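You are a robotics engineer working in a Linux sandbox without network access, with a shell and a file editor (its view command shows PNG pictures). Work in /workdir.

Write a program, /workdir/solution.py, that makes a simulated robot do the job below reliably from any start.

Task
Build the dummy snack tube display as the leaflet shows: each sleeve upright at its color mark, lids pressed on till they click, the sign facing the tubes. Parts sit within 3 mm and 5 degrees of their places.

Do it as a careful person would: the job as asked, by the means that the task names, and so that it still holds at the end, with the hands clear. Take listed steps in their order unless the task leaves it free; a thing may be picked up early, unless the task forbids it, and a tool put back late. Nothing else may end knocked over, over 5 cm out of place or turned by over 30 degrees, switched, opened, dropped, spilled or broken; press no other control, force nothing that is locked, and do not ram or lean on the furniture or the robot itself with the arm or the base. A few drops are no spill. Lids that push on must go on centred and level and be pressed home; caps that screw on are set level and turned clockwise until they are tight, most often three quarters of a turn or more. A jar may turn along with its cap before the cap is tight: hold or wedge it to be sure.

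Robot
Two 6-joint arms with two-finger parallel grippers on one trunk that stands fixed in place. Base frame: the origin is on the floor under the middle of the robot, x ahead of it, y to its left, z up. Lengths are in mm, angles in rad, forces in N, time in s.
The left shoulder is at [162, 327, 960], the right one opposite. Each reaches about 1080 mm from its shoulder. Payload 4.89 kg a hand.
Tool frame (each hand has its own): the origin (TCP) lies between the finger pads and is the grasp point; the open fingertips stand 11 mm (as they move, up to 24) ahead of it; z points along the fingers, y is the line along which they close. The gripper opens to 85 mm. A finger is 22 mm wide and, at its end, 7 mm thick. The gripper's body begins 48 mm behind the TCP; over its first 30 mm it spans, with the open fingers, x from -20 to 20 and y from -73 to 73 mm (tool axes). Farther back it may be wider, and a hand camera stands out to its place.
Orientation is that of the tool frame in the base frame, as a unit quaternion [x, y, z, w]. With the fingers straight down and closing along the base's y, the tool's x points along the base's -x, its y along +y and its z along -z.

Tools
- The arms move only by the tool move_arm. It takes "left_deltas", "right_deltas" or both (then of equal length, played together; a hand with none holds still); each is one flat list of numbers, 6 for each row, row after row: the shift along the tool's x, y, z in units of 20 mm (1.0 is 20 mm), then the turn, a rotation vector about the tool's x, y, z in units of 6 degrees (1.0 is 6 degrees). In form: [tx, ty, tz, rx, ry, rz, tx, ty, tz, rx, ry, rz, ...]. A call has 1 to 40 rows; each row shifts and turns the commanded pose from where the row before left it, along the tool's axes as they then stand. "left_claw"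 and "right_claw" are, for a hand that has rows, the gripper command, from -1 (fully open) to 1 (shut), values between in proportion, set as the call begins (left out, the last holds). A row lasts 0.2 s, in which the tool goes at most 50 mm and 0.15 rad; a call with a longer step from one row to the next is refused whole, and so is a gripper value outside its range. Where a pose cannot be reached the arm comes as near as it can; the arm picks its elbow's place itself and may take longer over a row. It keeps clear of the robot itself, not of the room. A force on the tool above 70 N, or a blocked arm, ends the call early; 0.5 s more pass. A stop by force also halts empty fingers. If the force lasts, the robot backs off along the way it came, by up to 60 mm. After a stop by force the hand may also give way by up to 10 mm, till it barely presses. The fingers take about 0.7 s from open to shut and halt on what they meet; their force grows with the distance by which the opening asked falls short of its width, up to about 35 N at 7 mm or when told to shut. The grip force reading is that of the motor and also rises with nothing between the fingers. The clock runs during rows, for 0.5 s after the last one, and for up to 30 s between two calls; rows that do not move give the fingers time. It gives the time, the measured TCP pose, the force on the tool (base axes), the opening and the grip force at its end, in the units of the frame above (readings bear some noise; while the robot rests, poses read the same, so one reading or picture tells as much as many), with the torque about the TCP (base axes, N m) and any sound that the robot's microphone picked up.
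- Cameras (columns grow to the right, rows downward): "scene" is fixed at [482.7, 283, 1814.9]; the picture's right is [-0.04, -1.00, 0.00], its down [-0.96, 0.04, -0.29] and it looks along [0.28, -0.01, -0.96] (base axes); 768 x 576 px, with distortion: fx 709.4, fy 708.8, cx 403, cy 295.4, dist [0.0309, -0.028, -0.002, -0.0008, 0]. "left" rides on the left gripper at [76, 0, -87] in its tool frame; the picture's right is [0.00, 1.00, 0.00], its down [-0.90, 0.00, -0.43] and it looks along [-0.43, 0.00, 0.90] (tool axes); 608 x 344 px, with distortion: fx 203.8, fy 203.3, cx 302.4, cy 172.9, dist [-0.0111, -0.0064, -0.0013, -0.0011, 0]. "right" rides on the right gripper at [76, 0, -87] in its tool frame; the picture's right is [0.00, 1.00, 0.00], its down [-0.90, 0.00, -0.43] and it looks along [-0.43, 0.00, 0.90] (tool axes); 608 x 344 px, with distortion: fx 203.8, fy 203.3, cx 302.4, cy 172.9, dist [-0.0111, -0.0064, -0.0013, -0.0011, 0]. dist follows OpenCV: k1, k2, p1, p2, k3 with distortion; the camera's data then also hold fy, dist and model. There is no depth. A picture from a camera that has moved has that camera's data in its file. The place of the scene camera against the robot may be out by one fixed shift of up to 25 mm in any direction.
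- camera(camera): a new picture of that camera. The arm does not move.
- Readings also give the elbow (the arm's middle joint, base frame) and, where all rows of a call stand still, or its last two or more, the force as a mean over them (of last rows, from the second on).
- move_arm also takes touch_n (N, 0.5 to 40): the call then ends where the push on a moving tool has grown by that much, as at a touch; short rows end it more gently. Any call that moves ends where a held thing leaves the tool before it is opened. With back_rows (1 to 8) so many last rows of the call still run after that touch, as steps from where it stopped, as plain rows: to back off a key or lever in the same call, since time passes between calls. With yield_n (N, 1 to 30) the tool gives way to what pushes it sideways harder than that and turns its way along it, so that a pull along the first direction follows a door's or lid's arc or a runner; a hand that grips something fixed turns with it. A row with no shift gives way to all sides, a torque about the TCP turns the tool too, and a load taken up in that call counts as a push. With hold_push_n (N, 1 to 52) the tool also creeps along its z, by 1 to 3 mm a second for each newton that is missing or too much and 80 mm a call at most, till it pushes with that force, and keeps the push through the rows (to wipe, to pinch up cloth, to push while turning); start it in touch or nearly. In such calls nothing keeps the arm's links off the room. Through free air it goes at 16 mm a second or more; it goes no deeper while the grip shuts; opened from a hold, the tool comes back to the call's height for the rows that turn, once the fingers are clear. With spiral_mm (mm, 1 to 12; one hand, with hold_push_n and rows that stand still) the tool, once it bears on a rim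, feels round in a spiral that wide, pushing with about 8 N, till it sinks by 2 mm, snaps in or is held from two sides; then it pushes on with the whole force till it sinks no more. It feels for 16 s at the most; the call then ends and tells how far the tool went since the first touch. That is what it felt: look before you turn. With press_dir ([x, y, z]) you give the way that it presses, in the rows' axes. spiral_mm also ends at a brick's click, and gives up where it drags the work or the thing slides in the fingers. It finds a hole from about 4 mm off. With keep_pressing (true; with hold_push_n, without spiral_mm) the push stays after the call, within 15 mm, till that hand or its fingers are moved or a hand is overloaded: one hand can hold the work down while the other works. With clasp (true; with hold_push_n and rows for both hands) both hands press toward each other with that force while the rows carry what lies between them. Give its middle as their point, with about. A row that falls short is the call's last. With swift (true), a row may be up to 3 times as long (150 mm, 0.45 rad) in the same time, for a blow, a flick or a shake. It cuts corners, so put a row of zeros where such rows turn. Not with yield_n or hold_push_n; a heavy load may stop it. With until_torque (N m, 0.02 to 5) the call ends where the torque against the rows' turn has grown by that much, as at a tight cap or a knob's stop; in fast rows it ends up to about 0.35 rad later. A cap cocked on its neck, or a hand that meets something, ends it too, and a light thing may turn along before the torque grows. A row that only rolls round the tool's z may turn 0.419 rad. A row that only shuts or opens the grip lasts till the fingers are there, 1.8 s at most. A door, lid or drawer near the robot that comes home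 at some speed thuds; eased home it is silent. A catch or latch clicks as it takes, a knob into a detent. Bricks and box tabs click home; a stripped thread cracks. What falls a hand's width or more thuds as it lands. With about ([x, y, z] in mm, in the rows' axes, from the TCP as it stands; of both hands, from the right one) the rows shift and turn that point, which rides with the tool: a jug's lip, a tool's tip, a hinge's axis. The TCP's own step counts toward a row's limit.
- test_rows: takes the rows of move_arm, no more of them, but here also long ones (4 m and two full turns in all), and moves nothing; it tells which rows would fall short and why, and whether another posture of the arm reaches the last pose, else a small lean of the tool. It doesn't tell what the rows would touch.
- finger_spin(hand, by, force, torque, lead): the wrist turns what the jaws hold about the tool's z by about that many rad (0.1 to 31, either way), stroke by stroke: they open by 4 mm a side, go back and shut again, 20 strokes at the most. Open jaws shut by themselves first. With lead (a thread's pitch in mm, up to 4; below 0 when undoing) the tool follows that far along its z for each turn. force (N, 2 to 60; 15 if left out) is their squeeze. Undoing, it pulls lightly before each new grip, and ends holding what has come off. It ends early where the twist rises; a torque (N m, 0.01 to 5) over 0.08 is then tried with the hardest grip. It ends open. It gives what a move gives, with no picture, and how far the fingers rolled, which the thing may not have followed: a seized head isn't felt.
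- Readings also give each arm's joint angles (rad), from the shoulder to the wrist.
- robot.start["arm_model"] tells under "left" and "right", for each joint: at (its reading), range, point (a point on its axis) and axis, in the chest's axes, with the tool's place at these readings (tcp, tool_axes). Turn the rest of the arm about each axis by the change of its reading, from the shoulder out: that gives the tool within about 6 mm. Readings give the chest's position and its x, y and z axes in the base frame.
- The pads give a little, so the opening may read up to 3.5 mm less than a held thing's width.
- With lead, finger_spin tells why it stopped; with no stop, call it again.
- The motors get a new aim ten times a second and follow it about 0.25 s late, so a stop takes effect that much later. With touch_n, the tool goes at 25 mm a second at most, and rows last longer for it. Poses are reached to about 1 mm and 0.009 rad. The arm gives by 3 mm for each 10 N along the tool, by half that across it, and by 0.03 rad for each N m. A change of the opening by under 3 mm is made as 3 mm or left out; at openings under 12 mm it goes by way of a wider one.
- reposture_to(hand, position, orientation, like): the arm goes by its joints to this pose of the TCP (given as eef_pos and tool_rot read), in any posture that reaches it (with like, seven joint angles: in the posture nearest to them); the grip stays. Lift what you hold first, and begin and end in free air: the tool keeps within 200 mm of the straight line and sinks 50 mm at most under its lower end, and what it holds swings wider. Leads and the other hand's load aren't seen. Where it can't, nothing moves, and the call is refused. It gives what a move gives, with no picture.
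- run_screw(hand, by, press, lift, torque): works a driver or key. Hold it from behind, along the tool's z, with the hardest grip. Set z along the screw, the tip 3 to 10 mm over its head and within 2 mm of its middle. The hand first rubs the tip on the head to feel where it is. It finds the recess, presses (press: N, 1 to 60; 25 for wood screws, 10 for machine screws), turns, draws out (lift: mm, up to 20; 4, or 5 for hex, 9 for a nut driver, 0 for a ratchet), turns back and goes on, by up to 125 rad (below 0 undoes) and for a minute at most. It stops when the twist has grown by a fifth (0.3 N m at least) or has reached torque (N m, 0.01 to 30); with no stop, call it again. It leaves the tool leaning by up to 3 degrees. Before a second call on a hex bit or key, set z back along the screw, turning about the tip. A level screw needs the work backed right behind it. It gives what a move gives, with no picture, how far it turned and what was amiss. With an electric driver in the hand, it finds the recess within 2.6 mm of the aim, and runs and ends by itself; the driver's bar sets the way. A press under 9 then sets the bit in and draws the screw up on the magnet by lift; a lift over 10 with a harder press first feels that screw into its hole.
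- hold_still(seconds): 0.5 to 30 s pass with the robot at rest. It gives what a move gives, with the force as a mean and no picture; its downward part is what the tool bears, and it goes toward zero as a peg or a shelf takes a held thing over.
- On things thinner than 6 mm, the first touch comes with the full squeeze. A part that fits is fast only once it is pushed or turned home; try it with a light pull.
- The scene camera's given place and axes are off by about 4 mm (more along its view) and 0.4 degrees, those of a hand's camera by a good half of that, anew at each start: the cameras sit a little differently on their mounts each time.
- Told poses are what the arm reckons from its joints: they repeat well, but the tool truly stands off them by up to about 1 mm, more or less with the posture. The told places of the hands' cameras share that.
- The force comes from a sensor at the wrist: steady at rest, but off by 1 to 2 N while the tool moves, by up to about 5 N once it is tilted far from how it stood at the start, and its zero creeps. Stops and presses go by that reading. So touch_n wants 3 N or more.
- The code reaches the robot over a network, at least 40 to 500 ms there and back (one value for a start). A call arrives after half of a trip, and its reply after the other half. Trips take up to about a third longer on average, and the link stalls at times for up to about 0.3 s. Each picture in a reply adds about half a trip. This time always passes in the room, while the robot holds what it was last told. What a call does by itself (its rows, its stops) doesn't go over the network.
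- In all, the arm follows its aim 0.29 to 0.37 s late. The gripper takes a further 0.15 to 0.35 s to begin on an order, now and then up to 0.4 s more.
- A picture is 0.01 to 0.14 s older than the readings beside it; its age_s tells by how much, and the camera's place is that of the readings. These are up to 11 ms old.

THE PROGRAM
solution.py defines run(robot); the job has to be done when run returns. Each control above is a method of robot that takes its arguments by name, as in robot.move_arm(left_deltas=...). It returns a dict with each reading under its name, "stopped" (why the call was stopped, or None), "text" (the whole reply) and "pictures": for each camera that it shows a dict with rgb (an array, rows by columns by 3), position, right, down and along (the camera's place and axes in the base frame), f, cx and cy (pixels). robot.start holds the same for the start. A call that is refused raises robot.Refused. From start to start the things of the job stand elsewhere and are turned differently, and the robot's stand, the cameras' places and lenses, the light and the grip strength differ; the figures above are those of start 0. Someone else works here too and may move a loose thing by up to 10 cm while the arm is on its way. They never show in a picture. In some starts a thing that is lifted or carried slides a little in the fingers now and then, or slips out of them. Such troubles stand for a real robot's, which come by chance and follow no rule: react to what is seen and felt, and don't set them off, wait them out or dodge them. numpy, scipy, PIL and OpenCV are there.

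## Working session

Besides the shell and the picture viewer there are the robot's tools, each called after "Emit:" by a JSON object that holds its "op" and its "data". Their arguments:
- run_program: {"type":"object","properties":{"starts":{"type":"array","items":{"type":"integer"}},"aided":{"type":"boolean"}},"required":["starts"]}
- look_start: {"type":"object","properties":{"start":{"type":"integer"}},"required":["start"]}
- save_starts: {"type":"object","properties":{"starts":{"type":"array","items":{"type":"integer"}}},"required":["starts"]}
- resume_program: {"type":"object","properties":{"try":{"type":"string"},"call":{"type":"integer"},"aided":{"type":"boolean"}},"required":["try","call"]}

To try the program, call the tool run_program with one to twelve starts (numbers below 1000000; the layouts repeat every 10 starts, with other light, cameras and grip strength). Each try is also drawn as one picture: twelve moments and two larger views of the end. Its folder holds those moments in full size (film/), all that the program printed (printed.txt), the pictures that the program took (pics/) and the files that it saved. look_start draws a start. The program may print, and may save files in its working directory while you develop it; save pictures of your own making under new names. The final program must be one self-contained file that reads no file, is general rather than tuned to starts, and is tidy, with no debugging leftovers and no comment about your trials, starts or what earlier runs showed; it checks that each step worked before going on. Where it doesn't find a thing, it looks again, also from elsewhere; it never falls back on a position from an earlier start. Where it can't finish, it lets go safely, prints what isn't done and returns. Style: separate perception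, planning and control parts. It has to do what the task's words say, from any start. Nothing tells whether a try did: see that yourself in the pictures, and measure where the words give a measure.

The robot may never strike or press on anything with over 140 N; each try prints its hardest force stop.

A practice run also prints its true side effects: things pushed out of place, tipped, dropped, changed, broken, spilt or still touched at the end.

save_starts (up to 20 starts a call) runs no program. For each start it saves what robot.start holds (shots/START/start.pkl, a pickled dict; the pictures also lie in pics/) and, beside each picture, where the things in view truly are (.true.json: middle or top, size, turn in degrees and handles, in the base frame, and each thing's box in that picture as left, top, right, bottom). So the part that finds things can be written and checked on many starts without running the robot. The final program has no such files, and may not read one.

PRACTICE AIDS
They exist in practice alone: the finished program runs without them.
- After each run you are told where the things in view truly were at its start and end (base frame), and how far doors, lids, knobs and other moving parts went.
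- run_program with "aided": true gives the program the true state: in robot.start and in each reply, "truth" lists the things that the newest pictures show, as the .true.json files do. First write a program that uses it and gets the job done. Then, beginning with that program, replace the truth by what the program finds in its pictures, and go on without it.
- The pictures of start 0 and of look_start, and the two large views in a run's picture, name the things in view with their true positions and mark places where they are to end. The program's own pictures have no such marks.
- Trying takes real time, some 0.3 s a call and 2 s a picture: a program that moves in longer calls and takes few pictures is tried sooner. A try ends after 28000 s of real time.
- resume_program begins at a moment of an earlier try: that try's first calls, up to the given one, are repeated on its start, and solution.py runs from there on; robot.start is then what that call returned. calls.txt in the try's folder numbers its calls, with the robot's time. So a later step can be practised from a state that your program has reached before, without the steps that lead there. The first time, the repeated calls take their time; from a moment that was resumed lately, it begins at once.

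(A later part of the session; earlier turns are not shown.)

```bash
cd /workdir/dev; cat p4_job.py
```

```text
# ======================================================================================
# The job
# ======================================================================================

ATTEMPTS = 10       # at a step; three times as many at the chores that follow other steps
CHORES = ("getting clear", "examining a part")
CALIBRATION_VIEWS = ((0.0, 0.0, 260), (0.0, 0.25, 215), (0.8, 0.0, 195), (1.6, 0.0, 240), (2.5, 0.0, 205),
                     (0.0, -0.4, 215), (-1.6, -0.4, 215), (-1.6, 0.0, 240))     # yaw, lean, distance
HELPER_VIEWS = ((0.0, 0.3, 280), (1.6, 0.0, 280), (-1.6, 0.0, 280))
HOPS = [np.zeros(3)] * 2 + [radius * heading(angle) for radius, count in ((1.4, 6), (2.8, 8))
                            for angle in np.arange(count) * 2 * np.pi / count]
SIGN_HOPS = (0.0, 0.5, -0.5, 1.0, -1.0, 1.6, -1.6, 2.2, -2.2)      # across the slot
SIGN_BITE = 7.0     # how deep the sign's first corner goes before the rest follows


class Job:
    """Takes the leaflet's steps one by one, checking each.

    The arm that is nearer to the stand does the work; the other helps with what that one can't reach or see.
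    """

    def __init__(self, robot):
        self.rig, self.world = Rig(robot), World()
        self.hand, self.helper = self.rig.hands
        self.grasp = None           # of the held thing
        self.attempt = 0            # how often the present step has been tried before
        self.in_trouble = False
        self.snaps_before = 0       # as the newest part was taken
        self.pressed = set()        # the pockets whose lids are home
        self.sign_home = False
        self.sign_bias = 0.0        # across the slot, against the way that the sign was left leaning

    def other(self, hand):
        return self.helper if hand is self.hand else self.hand

    # ---- moving the empty hands

    def planner(self, hand):
        world, other = self.world, self.other(hand)
        obstacles = world.things() + [Body(other.body)] + [world.held] * (world.holder == other.name)
        return Planner(hand.arm, world, obstacles, self.attempt)

    def travel(self, hand, goal, opening=None, margin=20.0):
        """Takes a hand to a tool frame, over all loose parts. Tells whether there is a way."""
        planner = self.planner(hand)
        balls = np.vstack([hand_balls(width) for width in {hand.opening, hand.opening if opening is None else opening}])
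        way = planner.way(hand.aim, goal, balls, margin, self.world.headroom())
        if way:
            hand.follow(planner.frames_along(way, 38.0), rest=2, opening=opening)
        return bool(way)

    def go(self, hand, goal, opening=None):
        """The same, if need be more closely past things, or by way of the hand's parking place."""
        if not (self.travel(hand, goal, opening) or self.travel(hand, goal, opening, 9.0)
                or self.travel(hand, hand.arm.parked(), None, 9.0) and self.travel(hand, goal, opening, 9.0)):
            raise Trouble("there is no free way")

    def park(self, hand, bearing=0.6):
        goal = hand.arm.parked(bearing)
        if np.linalg.norm(goal.p - hand.frame.p) > 20 and hand.name != self.world.holder:
            self.go(hand, goal, 85.0)

    def get_clear(self):
        """After trouble, opens a hand that is down among the things and draws it back."""
        for hand in self.rig.hands:
            gap = self.planner(hand).rate([[hand.frame]], hand_balls(hand.opening))[1][0]
            if gap < 15 and hand.name != self.world.holder:
                hand.grip(min(hand.opening + 14, 85))
                hand.back_off()
        self.in_trouble = False

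    # ---- looking

    def look(self, hand):
        view = View(hand.picture(), self.world.cameras[hand.name])
        view.mask_robot(np.vstack([hand.frame.carry(hand_balls(hand.opening)), self.other(hand).body]))
        return view

    def look_from_above(self):
        view = View(self.rig.picture("scene"), self.world.cameras["scene"])
        view.mask_robot(np.vstack([hand.body for hand in self.rig.hands]))
        return view

    def look_at(self, hand, target, distance, cost=None, margin=25.0):
        """A view of a place from a cheap viewpoint, by default with the hand turned as it is. None if there is none."""
        for farther in (0, 60, 130):
            for tool in self.planner(hand).viewpoints(target, distance + farther, cost or posed_like(hand.yaw), margin):
                if self.travel(hand, tool, margin=margin - 5):
                    return self.look(hand)
        return None

    def views_of_stand(self, hand, poses):
        middle = self.world.stand.frame.p + STAND_HEIGHT * UP
        self.park(self.other(hand))
        views = [self.look_at(hand, middle, distance, posed_like(hand.arm.bearing(middle) + hand.arm.mirror[1] * yaw, lean))
                 for yaw, lean, distance in poses]
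        return list(filter(None, views))

    def get_bearings(self):
        """Finds the things, and the true places of the cameras against the stand."""
        world = self.world = World()
        for bearing in np.roll((0.6, 1.1, 0.1), -self.attempt):
            for hand in self.rig.hands:
                self.park(hand, bearing)
            scene = self.look_from_above()
            world.survey(scene)
            if world.stand and world.sign:
                break
        if world.stand is None:
            raise Trouble("the stand is not in sight")
        self.hand, self.helper = sorted(self.rig.hands,
                                        key=lambda hand: np.linalg.norm(hand.arm.mount - world.stand.frame.p))
        self.park(self.helper)
        hand, as_seen = self.hand, world.stand.frame.p
        views = (self.look_at(hand, as_seen, 330, posed_like(hand.arm.bearing(as_seen) + yaw), FAR) for yaw in (0.0, 0.8, -0.8))
        if not any(view and world.measure_stand(view) for view in views):
            raise Trouble("the hand's camera doesn't find the stand")
        world.align_scene(scene, as_seen)
        as_seen, views = world.stand.frame.p, self.views_of_stand(hand, CALIBRATION_VIEWS)
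        if len(views) < 4 or not world.calibrate_hand(hand.name, views):
            raise Trouble("the views of the stand don't agree")
        world.align_scene(scene, as_seen)
        for view in views:
            world.review(view)
            world.survey(view)
        if not world.read_marks(views):
            raise Trouble("the marks can't be read")
        views = self.views_of_stand(self.helper, HELPER_VIEWS)
        if views:
            world.calibrate_hand(self.helper.name, views)

    def views_of_table(self):
        """Looks from above, then with the hands from more and more places."""
        for hand in self.rig.hands:
            self.park(hand, (0.6, 1.1, 0.1)[self.attempt % 3])
        yield self.look_from_above()
        for target, turned in search_targets(self.world):
            for hand in (self.hand, self.helper):
                view = self.look_at(hand, target, 300, posed_like(hand.arm.bearing(target) + turned))
                self.park(self.helper)
                if view:
                    yield view
                    break

    def search(self):
        """Looks for what is unaccounted for. In the end, it makes do with poorer likenesses."""
        world, views = self.world, []
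        for view in self.views_of_table():
            views.append(view)
            world.review(view)
            world.survey(view)
            if world.is_complete():
                return
        for view in views:
            world.survey(view, FAINT)
        if not world.is_complete():
            world.ruled_out.clear()
            raise Trouble("not all things are found")

    def examine(self, part):
        """Looks at a doubted part from three sides, at the end of a fallen core, and feels whether a lid is on its back."""
        world = self.world
        place = np.r_[part.centre[:2], world.table_z + 25]
        for hand in (self.hand, self.helper):
            self.park(self.other(hand))
            directions = [heading(hand.arm.bearing(place) + aside) - 1.2 * UP for aside in (0.0, 1.9, -1.9)]
            views = list(filter(None, (self.look_at(hand, place, 260, looking_along(hand.yaw, direction), 30.0)
                                       for direction in directions)))
            if len(views) > 1:
                break
        else:
            world.loose.remove(part)
            raise Trouble("its place can't be seen")
        if not world.locate(part, views) or part not in world.loose:
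            return
        if part.kind == "core" and not part.upright and not world.check_ends(part, views):
            ways = [side * part.frame.R[:, 2] - 0.7 * UP for side in (-1, 1)]
            views.append(self.look_at(hand, part.centre, 240, looking_along(hand.yaw, *ways), 30.0))
            world.check_ends(part, filter(None, views))
        if part.kind == "lid" and world.stands_free(part):
            tool = plan_press(self.planner(hand), part.frame.to_world(SHAPES["lid"].height * UP))
            if tool and self.feel(hand, tool) < -5:
                part.frame = part.frame @ upside_down(SHAPES["lid"].height)
            hand.shift(35 * UP * bool(tool), step=12.0, rest=2)

    def feel(self, hand, tool, step=3.0):
        """Lowers the shut fingertips till they touch. Returns how far above this tool frame that is."""
        self.go(hand, tool.shifted(30 * UP), 0.0)
        hand.picture()
        if not hand.line(tool.shifted(8 * UP), step=5.0, touch_n=4):
            hand.line(tool.shifted(-8 * UP), step=step, touch_n=4)
        return hand.frame.p[2] - tool.p[2]

    # ---- handling a round part

    def take(self, hand, move):
        """Grips a part and carries it over its goal."""
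        world, part, grasp, color = self.world, move.thing, move.grasp, move.thing.color
        self.park(self.other(hand))
        self.go(hand, look_pose(world, move.pick), move.opening)
        if part not in world.review(self.look(hand)) and not (part.sure and self.attempt > 1):
            world.doubt(part)
            raise Trouble(f"the {part.kind} is not where it was")
        ways_in = [move.pick, backed(move.pick, 20), backed(move.pick, 45)]
        spare, gap = self.planner(hand).without(part).rate([ways_in], hand_balls(move.opening))
        if part.color != color or spare[0] < 0 or gap[0] < 2:
            raise Trouble(f"the {part.kind} needs another grasp")
        part.sure = False
        if hand.line(backed(move.pick, 50), move.pick, touch_n=8, rest=1):
            raise Trouble(f"the fingers met something on their way to the {part.kind}")
        if world.measure(self.look(hand), part) is False:
            raise Trouble(f"the {part.kind} is no longer there")
        if np.linalg.norm(move.pick.p - hand.frame.p) > 1.2:
            hand.shift(move.pick.p - hand.frame.p, touch_n=8)
        if not hand.take_hold(grasp):
            raise Trouble(f"the grip on the {part.kind} failed")
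        view = self.look(hand)
        part.frame = part.frame.shifted(-hand.frame.to_local(part.centre)[1] * hand.frame.R[:, 1])
        world.measure(view, part, least_share=0.25)
        part.sure, self.grasp, self.snaps_before = True, grasp, self.rig.snaps
        world.take_up(part, hand.name, hand.frame.inverse() @ part.frame)
        self.carry(hand, move.hover)

    def lift(self, hand):
        """The tool's frame once the held thing is clear, and the grasp as it now is."""
        world = self.world
        world.held.frame = hand.frame @ world.grip
        return (lift_pose(hand.arm, hand.aim, clear_height(world, world.held)),
                replace(self.grasp, frame=world.grip.inverse()))

    def carry(self, hand, hover):
        world, planner, (lift, grasp) = self.world, self.planner(hand), self.lift(hand)
        way = carrying_way(planner, world.held, grasp, lift, hover)
        if way is None:
            raise Trouble(f"there is no way for the {world.held.kind}")
        hand.line(lift, step=7.0)
        hand.follow(planner.frames_along(way, 22.0), rest=2)
        world.held.frame = hand.frame @ world.grip

    def release(self, hand):
        self.world.let_go()
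        hand.grip(self.grasp.width + 12)
        hand.back_off()

    def set_down(self, hand):
        """Lowers the held thing till it touches, or till the hand all but does, and lets go.

        How it comes to rest remains to be seen.
        """
        world, thing, balls = self.world, self.world.held, hand.body
        thing.frame = hand.frame @ world.grip
        lowest = min(thing.surface()[:, 2].min() + 2, (balls[:, 2] - balls[:, 3])[balls[:, 3] > 5].min() - 2)
        hand.shift((world.table_z - lowest) * UP, step=3.0, touch_n=4)
        thing.frame = hand.frame @ world.grip
        world.doubt(thing)
        self.release(hand)

    def holding_hand(self):
        return next(hand for hand in self.rig.hands if hand.name == self.world.holder)

    def put_aside(self):
        """Sets the held part down on the table, to be taken anew."""
        hand, (lift, grasp) = self.holding_hand(), self.lift(self.holding_hand())
        hover = plan_setting_down(self.planner(hand), self.world.held, grasp, lift)
        if hover is None:
            raise Trouble("there is no place for it")
        self.carry(hand, hover)
        self.set_down(hand)

    def relocate(self, part):
        """Leaves a part upright, or nearer to that, where the working arm can take it.

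        If it is hemmed in, a neighbour is moved away instead, or it is dragged into the open.
        """
        for thing, hand in itertools.product([part] + neighbours(self.world, part), (self.hand, self.helper)):
            move = plan_relocation(self.planner(hand), thing, self.hand.arm)
            if move:
                self.take(hand, move)
                self.world.measure_held(self.look(hand), hand.frame)
                return self.set_down(hand)
        self.world.doubt(part)
        for hand in (self.hand, self.helper):
            plan = None if self.world.stands_free(part) else plan_drag(self.planner(hand), part)
            if plan:
                return self.drag(hand, *plan)
        raise Trouble(f"the {part.kind} can't be taken")

    def drag(self, hand, tool, shift):
        self.park(self.other(hand))
        if abs(self.feel(hand, tool, 1.0)) < 7:
            hand.wipe(shift, 3.5)
        hand.shift(35 * UP, step=8.0, rest=2)

    def line_up(self, index, offset):
        """Brings the held part upright and just over its seat."""
        world, hand, part = self.world, self.hand, self.world.held
        shape = SHAPES[part.kind]
        for _ in range(5):
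            if not hand.holds(self.grasp.width):
                raise Lost(f"the {part.kind} has left the fingers")
            view = self.look(hand)
            if not world.measure_held(view, hand.frame):
                raise Trouble(f"the {part.kind} is not seen in the fingers")
            if part.frame.tilt > 0.21 or np.linalg.norm((world.grip @ self.grasp.frame).p) > 14:
                raise Trouble(f"the {part.kind} has slid far in the fingers")
            if not world.measure_stand(view, [part]):
                raise Trouble("the stand is not where it was")
            error = world.seat(index, part.kind) + offset + (shape.entry - shape.seat + 3.5) * UP - part.frame.p
            if np.linalg.norm(error[:2]) > 25:
                raise Trouble("the stand has been moved")
            if part.frame.tilt > 0.025:
                level = np.cross(part.frame.R[:, 2], UP)
                hand.line(hand.aim.turned(level, part.frame.p).shifted(error + 5 * UP), step=8.0, rest=2)
            elif np.linalg.norm(error[:2]) > 0.6 or abs(error[2]) > 2.5:
                hand.shift(error, step=6.0, rest=2)
            else:
                hand.aim = hand.aim.shifted(np.r_[error[:2], 0])
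                return

    def insert(self, index):
        """Lowers the held part onto its seat, lifting and aiming anew where it lands on a rim."""
        world, hand, part = self.world, self.hand, self.world.held
        drop = SHAPES[part.kind].entry - SHAPES[part.kind].seat

        def height():
            return (hand.frame @ world.grip).p[2] - world.seat(index, part.kind)[2]

        for number, offset in enumerate(HOPS):
            self.line_up(index, offset)
            if part.kind == "sleeve":       # on a rim, it slides in its light grip
                hand.shift(-13 * UP, step=3.0, touch_n=5, rest=1)
                world.measure_held(self.look(hand), hand.frame)
            if part.kind != "sleeve" or height() < drop - 4:
                hand.shift(-(height() + 4) * UP, step=3.0 if drop < 30 else 4.5, touch_n=5)
            if height() > 2.5 and part.kind == "lid" and number:
                hand.shift(-(height() + 6) * UP, step=3.0, touch_n=13)
            if height() < 2.5:
                part.frame = Frame(np.r_[(hand.frame @ world.grip).p[:2], world.seat(index, part.kind)[2]])
                return
            hand.line(Frame(hand.frame.p + (drop + 4 - height()) * UP, hand.aim.R), step=6.0, rest=2)
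        raise Trouble(f"the {part.kind} doesn't go home")

    def add_part(self, kind):
        """Adds one part of a kind to a pocket that lacks it."""
        world, hand = self.world, self.hand
        parts = [part for part in world.loose if part.kind == kind]
        for part in parts:
            view = kind == "sleeve" and part.color is None and self.look_at(hand, part.centre, 210)
            if view:
                world.measure(view, part)
        plan = plan_seating(self.planner(hand), kind)
        if plan is None and not pairings(world, kind):
            for part in parts:
                world.doubt(part)
            raise Trouble("no sleeve shows the colour that is wanted")
        if plan is None:
            return self.relocate(parts[self.attempt % len(parts)])
        index, move = plan
        self.take(hand, move)
        self.insert(index)
        part, part.sure = move.thing, False
        self.release(hand)
        view = self.look(hand)
        world.measure_stand(view, [part])
        if not world.measure_placed(view, part, index):
            raise Trouble(f"the {kind} doesn't sit right")
        world.stack(part, index)

    def press_lid(self, index):
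        world, hand = self.world, self.hand
        tool = plan_press(self.planner(hand), world.stacks[index][-1].frame.p + SHAPES["lid"].height * UP)
        if tool is None:
            raise Trouble("the lid can't be reached")
        height = self.feel(hand, tool)
        for force in (30, 40, 50) if abs(height) < 4 else ():
            hand.press_down(force)
            if self.rig.snaps > self.snaps_before or force == 50 and self.attempt > 1:
                self.pressed.add(index)
                break
        hand.shift(35 * UP, step=12.0, rest=2)
        if index not in self.pressed:
            world.unstack(index)
            raise Trouble("the lid doesn't click home")

    # ---- handling the sign

    def inspect_sign(self, hand):
        """Measures the upright sign from both ends of its front, or as near to that as the arm gets."""
        world, sign, views = self.world, self.world.sign, []
        for aside, across in ((-0.3, 0.6), (0.3, 0.6), (0.0, -0.6)):
            direction = sign.frame.R @ [aside, across, -0.8]
            view = self.look_at(hand, sign.centre, 290, looking_along(hand.yaw, direction), 35.0)
            if view and world.held and not views:
                world.measure_held(view, self.other(hand).frame)
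            if view and world.sign_is_in_slot():
                world.register(view, 1.5)
            views += filter(None, [view])
            if len(views) >= 2 and world.measure_sign(views):
                return views
        if world.held is None:
            world.doubt(sign)
        raise Trouble("the sign is not where it was")

    def grip_sign(self, hand, move, views):
        world = self.world
        self.go(hand, look_pose(world, move.pick), move.opening)
        view = self.look(hand)
        if world.sign_is_gone(view) or not world.measure_sign(views + [view]):
            raise Trouble("the sign is not where it was")
        if hand.line(move.pick, touch_n=6, rest=1):
            raise Trouble("the fingers met something on their way to the sign")
        hand.picture()
        hand.shift(move.pick.p - hand.frame.p, rest=1)
        if not hand.take_hold(move.grasp):
            raise Trouble("the grip on the sign failed")
        hand.picture()
        if world.held:
            self.release(self.other(hand))
        self.grasp = move.grasp
        world.take_up(world.sign, hand.name, between_pads(hand.frame.inverse() @ world.sign.frame))

    def fetch_sign(self):
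        """Brings the sign over the slot, by way of the helper if the working arm can't reach it."""
        world, hand, helper = self.world, self.hand, self.helper
        if world.held is None and plan_sign(self.planner(hand)) is None:
            self.park(hand)
            views = self.inspect_sign(helper)
            move = plan_handover(self.planner(helper), self.planner(hand))
            if move is None:
                raise Trouble("the sign can't be taken")
            self.grip_sign(helper, move, views)
            self.carry(helper, move.hover)
        self.park(helper)
        views = self.inspect_sign(hand)
        move = plan_sign(self.planner(hand))
        if move is None:
            raise Trouble("the sign needs another grasp")
        self.grip_sign(hand, move, views)
        self.park(helper)
        self.carry(hand, move.hover)

    def measure_sign_in_hand(self):
        """The holding hand's camera sees the sign only edge-on, so the helper sees whether it has slid."""
        world, helper, slot = self.world, self.helper, self.world.slot()
        front, back = (slot.R @ [0, side, -0.7] for side in (1, -1))
        view = self.look_at(helper, slot.p + 70 * UP, 340, looking_along(helper.yaw, front, back), 40.0)
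        if view and world.register(view, view.calibration.slack) and world.measure_held(view, self.hand.frame):
            world.grip = between_pads(world.grip)

    def line_up_sign(self, corner, across):
        """Brings the sign's near corner just over the slot."""
        world, hand, sign = self.world, self.hand, self.world.sign
        for _ in range(3):
            view = self.look(hand)
            sign.frame = hand.frame @ world.grip
            if not world.measure_stand(view, [sign]):
                raise Trouble("the stand is not where it was")
            slot = world.slot()
            entry = sign_entry(slot, corner, 3.0).shifted(across * slot.R[:, 1])
            error = entry.to_world(corner) - sign.frame.to_world(corner)
            if np.linalg.norm(error) > 45:
                raise Trouble("the stand has been moved")
            if angle_between(entry, sign.frame) > 0.025:
                hand.line(entry.shifted(6 * UP) @ world.grip.inverse(), step=5.0, rest=2)
            elif abs(error @ slot.R[:, 1]) > 0.4 or np.linalg.norm(error) > 1.5:
                hand.shift(error, step=5.0, rest=2)
            else:
                hand.aim = hand.aim.shifted(error * [1, 1, 0])
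                return

    def insert_sign(self):
        """Sets the corner under the hand into the slot, then lets the rest of the edge follow."""
        world, hand, corner = self.world, self.hand, near_corner(self.world.grip.inverse())

        def held():
            world.sign.frame = hand.frame @ world.grip
            return world.sign.frame

        for number, across in enumerate(SIGN_HOPS):
            if number % 3 == 0:
                self.measure_sign_in_hand()
            self.line_up_sign(corner, across)
            slot = world.slot()
            hand.shift(-(3.0 + SIGN_BITE) * UP, step=1.0, touch_n=3)
            depth = SLOT_DEPTH - slot.to_local(held().to_world(corner))[2]
            if depth > SIGN_BITE - 2.5:
                break
            hand.shift((depth + 3.0) * UP, step=4.0, rest=2)
        else:
            raise Trouble("the sign doesn't find the slot")
        hand.picture()
        press = math.copysign(2.0 + min(self.attempt, 3), corner[0])    # on the slot's end, so that the far corner fits
        error = corner + (press, 0, SLOT_DEPTH - SIGN_BITE) - slot.to_local(held().to_world(corner))
        hand.shift(slot.R @ (error * [1, 0, 1]), step=2.0, touch_n=5)
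        hand.line(hand.aim.turned(math.asin(held().R[2, 0]) * slot.R[:, 1], held().to_world(corner)), step=2.0, touch_n=5)
        hand.shift(-0.7 * press * slot.R[:, 0], step=1.0)
        hand.shift(-(SLOT_DEPTH - SIGN_BITE + 3) * UP, step=2.0, touch_n=5)
        hand.picture()
        held()
        self.measure_sign_in_hand()
        if not world.sign_is_in_slot():
            raise Trouble("the sign doesn't go down the slot")

    def straddle_sign(self):
        """Brings the open fingers astride the sign in its slot."""
        hand, upright = self.hand, self.world.slot() @ self.grasp.frame
        self.go(hand, backed(upright, 55), SIGN_OPENING)
        hand.picture()
        if hand.line(upright, touch_n=6, rest=1):
            raise Trouble("the fingers met something on their way to the sign")

    def steady_sign(self):
        hand, slot = self.hand, self.world.slot()
        for across, step in steadying_strokes(slot, hand.frame, hand.grip(STEADYING_OPENING)):
            hand.picture()
            error = across + self.sign_bias - slot.to_local(hand.frame.to_world(PAD))[1]
            hand.shift(error * slot.R[:, 1], step=step, rest=2)
        hand.back_off(50.0)

    def add_sign(self):
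        world, hand, sign = self.world, self.hand, self.world.sign
        if world.holder == hand.name:
            self.carry(hand, sign_entry(world.slot(), near_corner(world.grip.inverse()), HOVER) @ world.grip.inverse())
        elif world.held or not world.sign_is_in_slot():
            self.fetch_sign()
        else:
            self.straddle_sign()
        if world.held:
            self.insert_sign()
            world.let_go()
        self.steady_sign()
        self.park(self.helper)
        sign.error = 2.0
        self.inspect_sign(hand)
        if world.sign_is_in_slot():
            self.sign_home = abs(world.sign_lean()) < 2.2
            self.sign_bias = np.clip(self.sign_bias - np.sign(world.sign_lean()), -2, 2)

    def find_sign(self):
        world = self.world
        world.rest = world.sign = None
        self.search()

    # ---- the whole

    def next_step(self):
        """The name and the action of what is to be done next, or None."""
        world = self.world
        if self.in_trouble:
            return "getting clear", self.get_clear
        if world.marks is None:
            return "finding the stand", self.get_bearings
        if world.held and world.held.kind in SHAPES:
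            return f"putting a {world.held.kind} aside", self.put_aside
        if world.held:
            return "setting up the sign", self.add_sign
        for part in world.loose:
            if not part.sure:
                return "examining a part", partial(self.examine, part)
        if not world.is_complete():
            return "finding all things", self.search
        if not world.sign.sure:
            return "finding the sign", self.find_sign
        for part in world.loose:
            if not world.stands_free(part):
                return f"setting a {part.kind} upright", partial(self.relocate, part)
        for index, stack in enumerate(world.stacks):
            if len(stack) == len(SHAPES) and index not in self.pressed:
                return "pressing a lid", partial(self.press_lid, index)
        for kind in SHAPES:
            if world.open_pockets(kind):
                return f"adding a {kind}", partial(self.add_part, kind)
        return None if self.sign_home else ("setting up the sign", self.add_sign)

    def undone(self):
        """What the display still lacks."""
        lacks = [f"{list(SHAPES)[level]} {index + 1}" for level in range(len(SHAPES))
                 for index, stack in enumerate(self.world.stacks) if len(stack) <= level]
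        lacks += [f"the press on lid {index + 1}" for index in range(3) if index not in self.pressed]
        return lacks + ["the sign"] * (not self.sign_home)

    def try_step(self, name, action):
        try:
            action()
        except Trouble as trouble:
            print(f"{name}: {trouble}")
            self.in_trouble = True
            if isinstance(trouble, Lost) and self.world.held:
                self.world.held.frame = self.holding_hand().frame @ self.world.grip
                self.world.doubt(self.world.let_go())

    def run(self):
        attempts = collections.Counter()
        while step := self.next_step():
            key = step[0], len(self.undone())
            self.attempt = attempts[key]
            attempts[key] += 1
            if self.attempt == ATTEMPTS * (3 if step[0] in CHORES else 1):
                break
            self.try_step(*step)
        if self.world.held:
            self.try_step("letting go", partial(self.set_down, self.holding_hand()))
        for hand in self.rig.hands:
            self.try_step("parking", partial(self.park, hand))
        print(f"Not done: {', '.join(self.undone())}." if self.undone() else "The display is built.")


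def run(robot):
    Job(robot).run()
```

```bash
cd /workdir/dev; cat sg.sh; ls ../runs | sed 's/_start.*//' | sort -u | tr '\n' ' '; for r in 026 030 033 035 037 039 041; do sh sg.sh $r 2>/dev/null | cut -c1-200; done; cat x_fault.py
```

```text
for d in /workdir/runs/$1*; do echo -n "$(basename $d | sed 's/_start/:/') $(grep calibrate_hand $d/trace.txt | tail -1 | cut -c19-) | "; awk '/setting up the sign/{f=1} f' $d/trace.txt | grep -A1 "register" | grep -B1 measure_held | grep -v "^--" | sed -e 's/  */ /g' -e 's/\[ /[/g' -e 's/ register True / r/' -e 's/measure_held True //' -e 's/ tilt .*//' -e 's/SLID \[[^]]*\]/S/' | tr -d '\n' | cut -c1-200; echo; done | awk 'NF>1'
002 003 004 005 006 007 008 009 010 011 012 013 014 015 016 017 018 019 020 021 022 023 024 025 026 027 028 029 030 031 032 033 034 035 036 037 038 039 040 041 042 043 044 026:40 True n8 z740.0 [ 2.4 -1.1 -2.1] |  r[-3.2 -1.2 1. ] same err[-0. 0.1 0.5] r[-0.1 -3.9 0.7] same err[0.3 0.1 0.5]
026:41 True n8 z739.1 [ 1.8 -1.7 -3.6] |  r[0.1 0.8 -1.2] same err[-1. -0.3 0.2] r[0.4 -0.6 0. ] same err[-1. -0.8 0.3]
026:42 True n8 z739.8 [ 0.4  1.6 -1.4] |  r[-0.9 0.8 -0.5] same err[-0.5 -0.7 -0.2] r[-1.9 0.6 -0.3] same err[0. -1. 0.2]
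026:43 True n8 z740.0 [ 1.8  0.8 -1.9] | 
026:44 True n8 z740.2 [0.3 1.  1.2] |  r[-1.7 -1.7 1.5] same err[-0.1 -0.2 0.6] r[-1.8 -1. 1.2] same err[-0.8 -0.5 0.1]
026:45 True n8 z739.3 [ 1.7  2.1 -1.2] |  r[0.2 1.2 0.7] same err[0.2 -0.6 -0.6] r[-0.1 1. 1.3] same err[-0.1 -0.1 -1.1]
026:46 True n8 z739.3 [ 1.   1.3 -4.5] |  r[0.6 -2.9 0.1] S 3.0 err[0. -1.4 2.1] r[0.5 -3. -0.4] same err[0.3 -1.1 1.7]
026:47 False n8 z740.0 [0. 0. 0.] | 
026:48 True n8 z740.5 [ 0.5 -0.6 -2. ] | 
026:49 True n8 z740.1 [ 2.7 -0.1  1.5] | 
030:46  | 
033:40  | 
033:43  | 
033:46  | 
033:48  | 
035:28  | 
035:36  | 
035:43  | 
035:46  | 
035:48  | 
037:46 True n8 z739.4 [ 1.   1.3 -4.6] | 
037:50 True n8 z739.8 [-2.3  0.   2.8] | 
037:54 True n8 z739.7 [ 1.7 -0.8 -0.1] |  r[1.8 0.2 0.5] same err[-0.4 -1.1 0.7] r[1.8 0.5 0.5] S 0.1 err[0.2 -2.8 4.7]
037:57 True n8 z740.8 [ 0.3  0.5 -1.6] |  r[-0.7 -0.3 2.6] same err[-0. -1. 0.2] r[-0.8 -0.7 3.2] same err[-0.5 -1.2 0.6]
037:58 True n8 z741.0 [0.  1.  2.1] |  r[-1.2 -1. -4.3] same err[1.2 0.7 0.9] r[-1.4 -2. -4.6] same err[1. 1. 1.]
037:59 True n8 z739.8 [-1.1 -1.1 -0.9] |  r[-1. 1.2 -1.9] same err[-0.8 1.3 -0.6] r[-0.8 0.9 -1.9] same err[0. 1. -0.5]
039:50  | 
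041:60 True n8 z741.1 [0.9 1.  1.7] |  r[-1.2 -2. 1.4] same err[0.1 -0.4 1.3] r[-1.7 -1.8 0.9] same err[0.2 -0.2 0.9]
041:61 True n8 z740.6 [-0.4 -0.2 -1.3] |  r[0.1 3.3 0.3] same err[-0.1 0.3 0.1] r[-0.7 2.2 1.5] same err[0. -0.4 0.5]
041:62 True n8 z740.3 [-0.2 -1.1  3. ] |  r[-0.7 -0.2 0.2] same err[-0.2 -0. -0.1] r[-0.4 -0.7 0. ] same err[-0.6 0.6 0.3]
041:63 True n8 z739.8 [ 0.4 -0.4  0.6] | 
041:64 True n8 z740.8 [ 1.8 -0.3  2.1] |  r[1.7 -4.2 3.1] same err[0.7 0.1 1.2] r[2.4 -3. 3.2] same err[0.6 0.2 0.9]
041:65 True n8 z740.7 [ 0.3 -0.5  4.7] |  r[-0.3 2.3 -3.2] same err[0.6 0. 0.8] r[-1.2 0.8 -1.8] same err[0.4 -0.7 0.6] r[-0.5 2.3 -3. ] same err[-1.3 -0.5 -0.1] r[-1.1 1.2 -1.8] same err[-1.4 0. -0.8
041:66 True n8 z740.4 [2.4 0.2 1.9] |  r[1.7 1.4 -0.2] S 0.1 err[0.3 3.2 2.5] r[1.6 -2.6 -0.3] S 0.8 err[-0.7 -2.6 8.2] r[1.5 1.2 -0.5] S 0.1 err[-0.1 2.8 4.5] r[1. -2.5 -0.5] S 0.0 err[-1.1 -2.3 14.5
041:67 True n8 z741.0 [-0.2  0.3 -1.7] |  r[-1.1 -3.2 -2.1] S 0.0 err[-1.9 -3.7 0.7] r[-0.7 -3.1 -2.1] same err[-0.6 -2.2 -0.8]
041:68 True n8 z741.2 [2.5 0.4 1.1] |  r[-2.1 -0.5 1.2] same err[-1.5 0.2 1.1] r[-1.9 -0.8 0.7] same err[-1.9 -0.3 1.4]
041:69 True n8 z740.1 [1.1 2.9 2.2] |  r[-3.4 -2.3 -0.3] S 0.1 err[-1.1 -0.9 0.7] r[-3.6 -2. -0.4] same err[-0.2 -0.7 0.1]

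FAULT = dict(weight=0.25, core=0.35, sleeve=0.35, lid=0.3, sign=0.0); FSEED = 1
_carry0 = Job.carry
def _carry(job, hand, hover):
    if not hasattr(D, 'rng'):
        D.rng = np.random.default_rng(FSEED + int(job.rig.robot.start['pictures']['scene']['f'] * 1000)); D.faults = 0
    kind = job.world.held.kind
    if D.rng.random() > FAULT[kind] * (1 if job.attempt == 0 else 0.3) or D.faults >= 5:
        return _carry0(job, hand, hover)
    D.faults += 1
    world, planner, (lift, grasp) = job.world, job.planner(hand), job.lift(hand)
    way = carrying_way(planner, world.held, grasp, lift, hover)
    if way is None: raise Trouble("there is no way")
    hand.line(lift, step=7.0)
    frames = planner.frames_along(way, 22.0); k = int(D.rng.random() * len(frames))
    if k: hand.follow(frames[:k])
    hand.follow(frames[k:k + 3], opening=grasp.width + 5)
    hand.grip(grasp.width - grasp.squeeze)
    raise Lost(f"FAULT {kind} at {k}/{len(frames)} z {(hand.frame @ world.grip).p[2] - 740:.0f}")
Job.carry = _carry
```

```bash
cd /workdir/dev; grep -n "def " p1_world.py p2_plan.py | cut -c1-150
```

```text
p1_world.py:3:def small_motion(values):
p1_world.py:7:def refit(sightings, frame, pivot, spread, reaches=(4.0, 2.5, 1.5, 1.5)):
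p1_world.py:14:    def placed(values):
p1_world.py:19:    def model(values):
p1_world.py:27:def rate(view, kind, frame, depth):
p1_world.py:33:def facing_pixels(view, frame, points, normals, depth, least_cosine=0.08):
p1_world.py:40:def color_counts(view, frame, points, normals, depth):
p1_world.py:46:def side_colors(view, sleeve, depth, heights=(20, 35, 50, 65, 75)):
p1_world.py:52:def end_evidence(view, part, depth):
p1_world.py:79:    def __init__(self):
p1_world.py:93:    def things(self, without=()):
p1_world.py:97:    def lacking(self, kind):
p1_world.py:101:    def is_complete(self):
p1_world.py:104:    def headroom(self):
p1_world.py:112:    def open_pockets(self, kind):
p1_world.py:116:    def pocket(self, index):
p1_world.py:120:    def seat(self, index, kind):
p1_world.py:126:    def slot(self):
p1_world.py:130:    def ground(self, step, near=None, within=750.0):
p1_world.py:138:    def ground_under(self, points, inset=0.0):
p1_world.py:143:    def stands_free(self, part):
p1_world.py:147:    def move_stand(self, frame):
p1_world.py:153:    def take_up(self, thing, holder, grip):
p1_world.py:156:    def let_go(self):
p1_world.py:162:    def doubt(self, thing):
p1_world.py:167:    def stack(self, part, index):
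p1_world.py:172:    def unstack(self, index):
p1_world.py:178:    def survey(self, view, least=FOUND):
p1_world.py:192:    def _find_one(self, view, kind, ground, tilt=0.0, least=0.65):
p1_world.py:196:    def _find_parts(self, view, least):
p1_world.py:219:    def locate(self, part, views):
p1_world.py:246:    def check_ends(self, part, views):
p1_world.py:253:    def is_seated(self, part, index):
p1_world.py:260:    def _rough_frames(self, part, views, depths):
p1_world.py:274:    def _credit(self, guess, views, depths):
p1_world.py:297:    def _settled(self, part, views, depths):
p1_world.py:313:    def measure(self, view, part, least_share=0.45):
p1_world.py:331:    def review(self, view):
p1_world.py:343:    def measure_stand(self, view, also=()):
p1_world.py:368:    def _fit_stand(view, depth, rough, slack):
p1_world.py:371:    def register(self, view, slack):
p1_world.py:381:    def calibrate_hand(self, name, views):
p1_world.py:386:        def placed(values):
p1_world.py:389:        def model(values):
p1_world.py:406:    def align_scene(self, view, stand_as_seen):
p1_world.py:423:    def read_marks(self, views):
p1_world.py:435:    def measure_held(self, view, tool):
p1_world.py:445:        def fitted(frame, shares, doubt):
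p1_world.py:450:        def slid(angle):
p1_world.py:465:    def measure_placed(self, view, part, index):
p1_world.py:479:    def measure_sign(self, views):
p1_world.py:501:    def sign_is_gone(self, view):
p1_world.py:507:    def sign_is_in_slot(self):
p1_world.py:511:    def sign_lean(self):
p2_plan.py:9:def tool_frames(poses):
p2_plan.py:20:def tool_frame(place, yaw, lean=0.0, roll=0.0):
p2_plan.py:25:def tool_pose(frame):
p2_plan.py:37:    def __init__(self, name, start):
p2_plan.py:43:        def span(a, b):
p2_plan.py:56:    def solve(self, places, axes):
p2_plan.py:82:    def body(self, tool, opening):
p2_plan.py:89:    def parked(self, bearing=0.6, distance=380.0):
p2_plan.py:93:    def bearing(self, place):
p2_plan.py:96:    def to_polar(self, pose):
p2_plan.py:103:    def from_polar(self, polar):
p2_plan.py:111:def part_balls(kind):
p2_plan.py:127:    def surface(self):
p2_plan.py:130:    def distance(self, points):
p2_plan.py:140:def arches(a, b):
p2_plan.py:148:def cheapest_route(points, costs, passable):
p2_plan.py:171:    def __init__(self, arm, world, obstacles, attempt=0):
p2_plan.py:176:    def without(self, *things):
p2_plan.py:179:    def whim(self, count):
p2_plan.py:182:    def check(self, places, axes, balls):
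p2_plan.py:197:    def rate(self, choices, balls):
p2_plan.py:208:    def sees(self, eye, target):
p2_plan.py:213:    def _sample(self, corners, step):
p2_plan.py:223:    def _within_reach(self, polar):
p2_plan.py:234:    def _waypoints(self, a, b, lowest):
p2_plan.py:253:    def way(self, start, goal, balls, margin, floor, keep_low=False):
p2_plan.py:264:        def free(poses):
p2_plan.py:272:        def passable(corners):
p2_plan.py:282:        def lengths(some):
p2_plan.py:293:    def frames_along(self, corners, step):
p2_plan.py:296:    def viewpoints(self, target, distance, cost, margin):
p2_plan.py:307:    def costs(self, choices, balls, least_gap):
p2_plan.py:318:def posed_like(yaw, lean=0.0):
p2_plan.py:323:def looking_along(yaw, *directions):
p2_plan.py:329:def search_targets(world):
p2_plan.py:368:    def pick(self):
p2_plan.py:372:def backed(tool, distance):
p2_plan.py:376:def look_pose(world, pick):
p2_plan.py:383:def lift_pose(arm, pick, height):
p2_plan.py:389:def clear_height(world, thing):
p2_plan.py:397:def carrying_way(planner, thing, grasp, start, goal, margin=11.0):
p2_plan.py:402:def first_with_way(planner, moves):
p2_plan.py:411:def round_grasp(shape, degrees, cost, end=ORIGIN):
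p2_plan.py:423:def seating_grasps(kind):
p2_plan.py:427:def all_grasps(kind):
p2_plan.py:434:def giving_costs(planner, grasp, goals, drop):
p2_plan.py:441:def turning_costs(arm, starts, ends):
p2_plan.py:446:def ways_to_take(planner, part, grasps):
p2_plan.py:463:def plan_move(planner, part, takings, goals, drop=0.0, beneath=()):
p2_plan.py:484:def pairings(world, kind):
p2_plan.py:493:def plan_seating(planner, kind):
p2_plan.py:505:def free_places(world, thing, arms, least_room=56.0):
p2_plan.py:521:def table_goals(world, part, arms):
p2_plan.py:537:def plan_relocation(planner, part, main_arm):
p2_plan.py:544:def neighbours(world, part):
p2_plan.py:550:def plan_setting_down(planner, part, grasp, start):
p2_plan.py:562:def plan_press(planner, top, drag=np.zeros(3)):
p2_plan.py:579:def plan_drag(planner, part):
p2_plan.py:583:    def crowding(shift):
p2_plan.py:606:def sign_grasps():
p2_plan.py:619:def between_pads(grip):
p2_plan.py:626:def near_corner(grasp_frame):
p2_plan.py:631:def sign_entry(slot, corner, height):
p2_plan.py:638:def sign_taking_costs(planner, frame, grasps, rise):
p2_plan.py:644:def slotting_costs(planner, grasps):
p2_plan.py:652:def plan_sign(planner):
p2_plan.py:663:def plan_handover(giver, taker):
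p2_plan.py:688:def steadying_strokes(slot, tool, opening):
```

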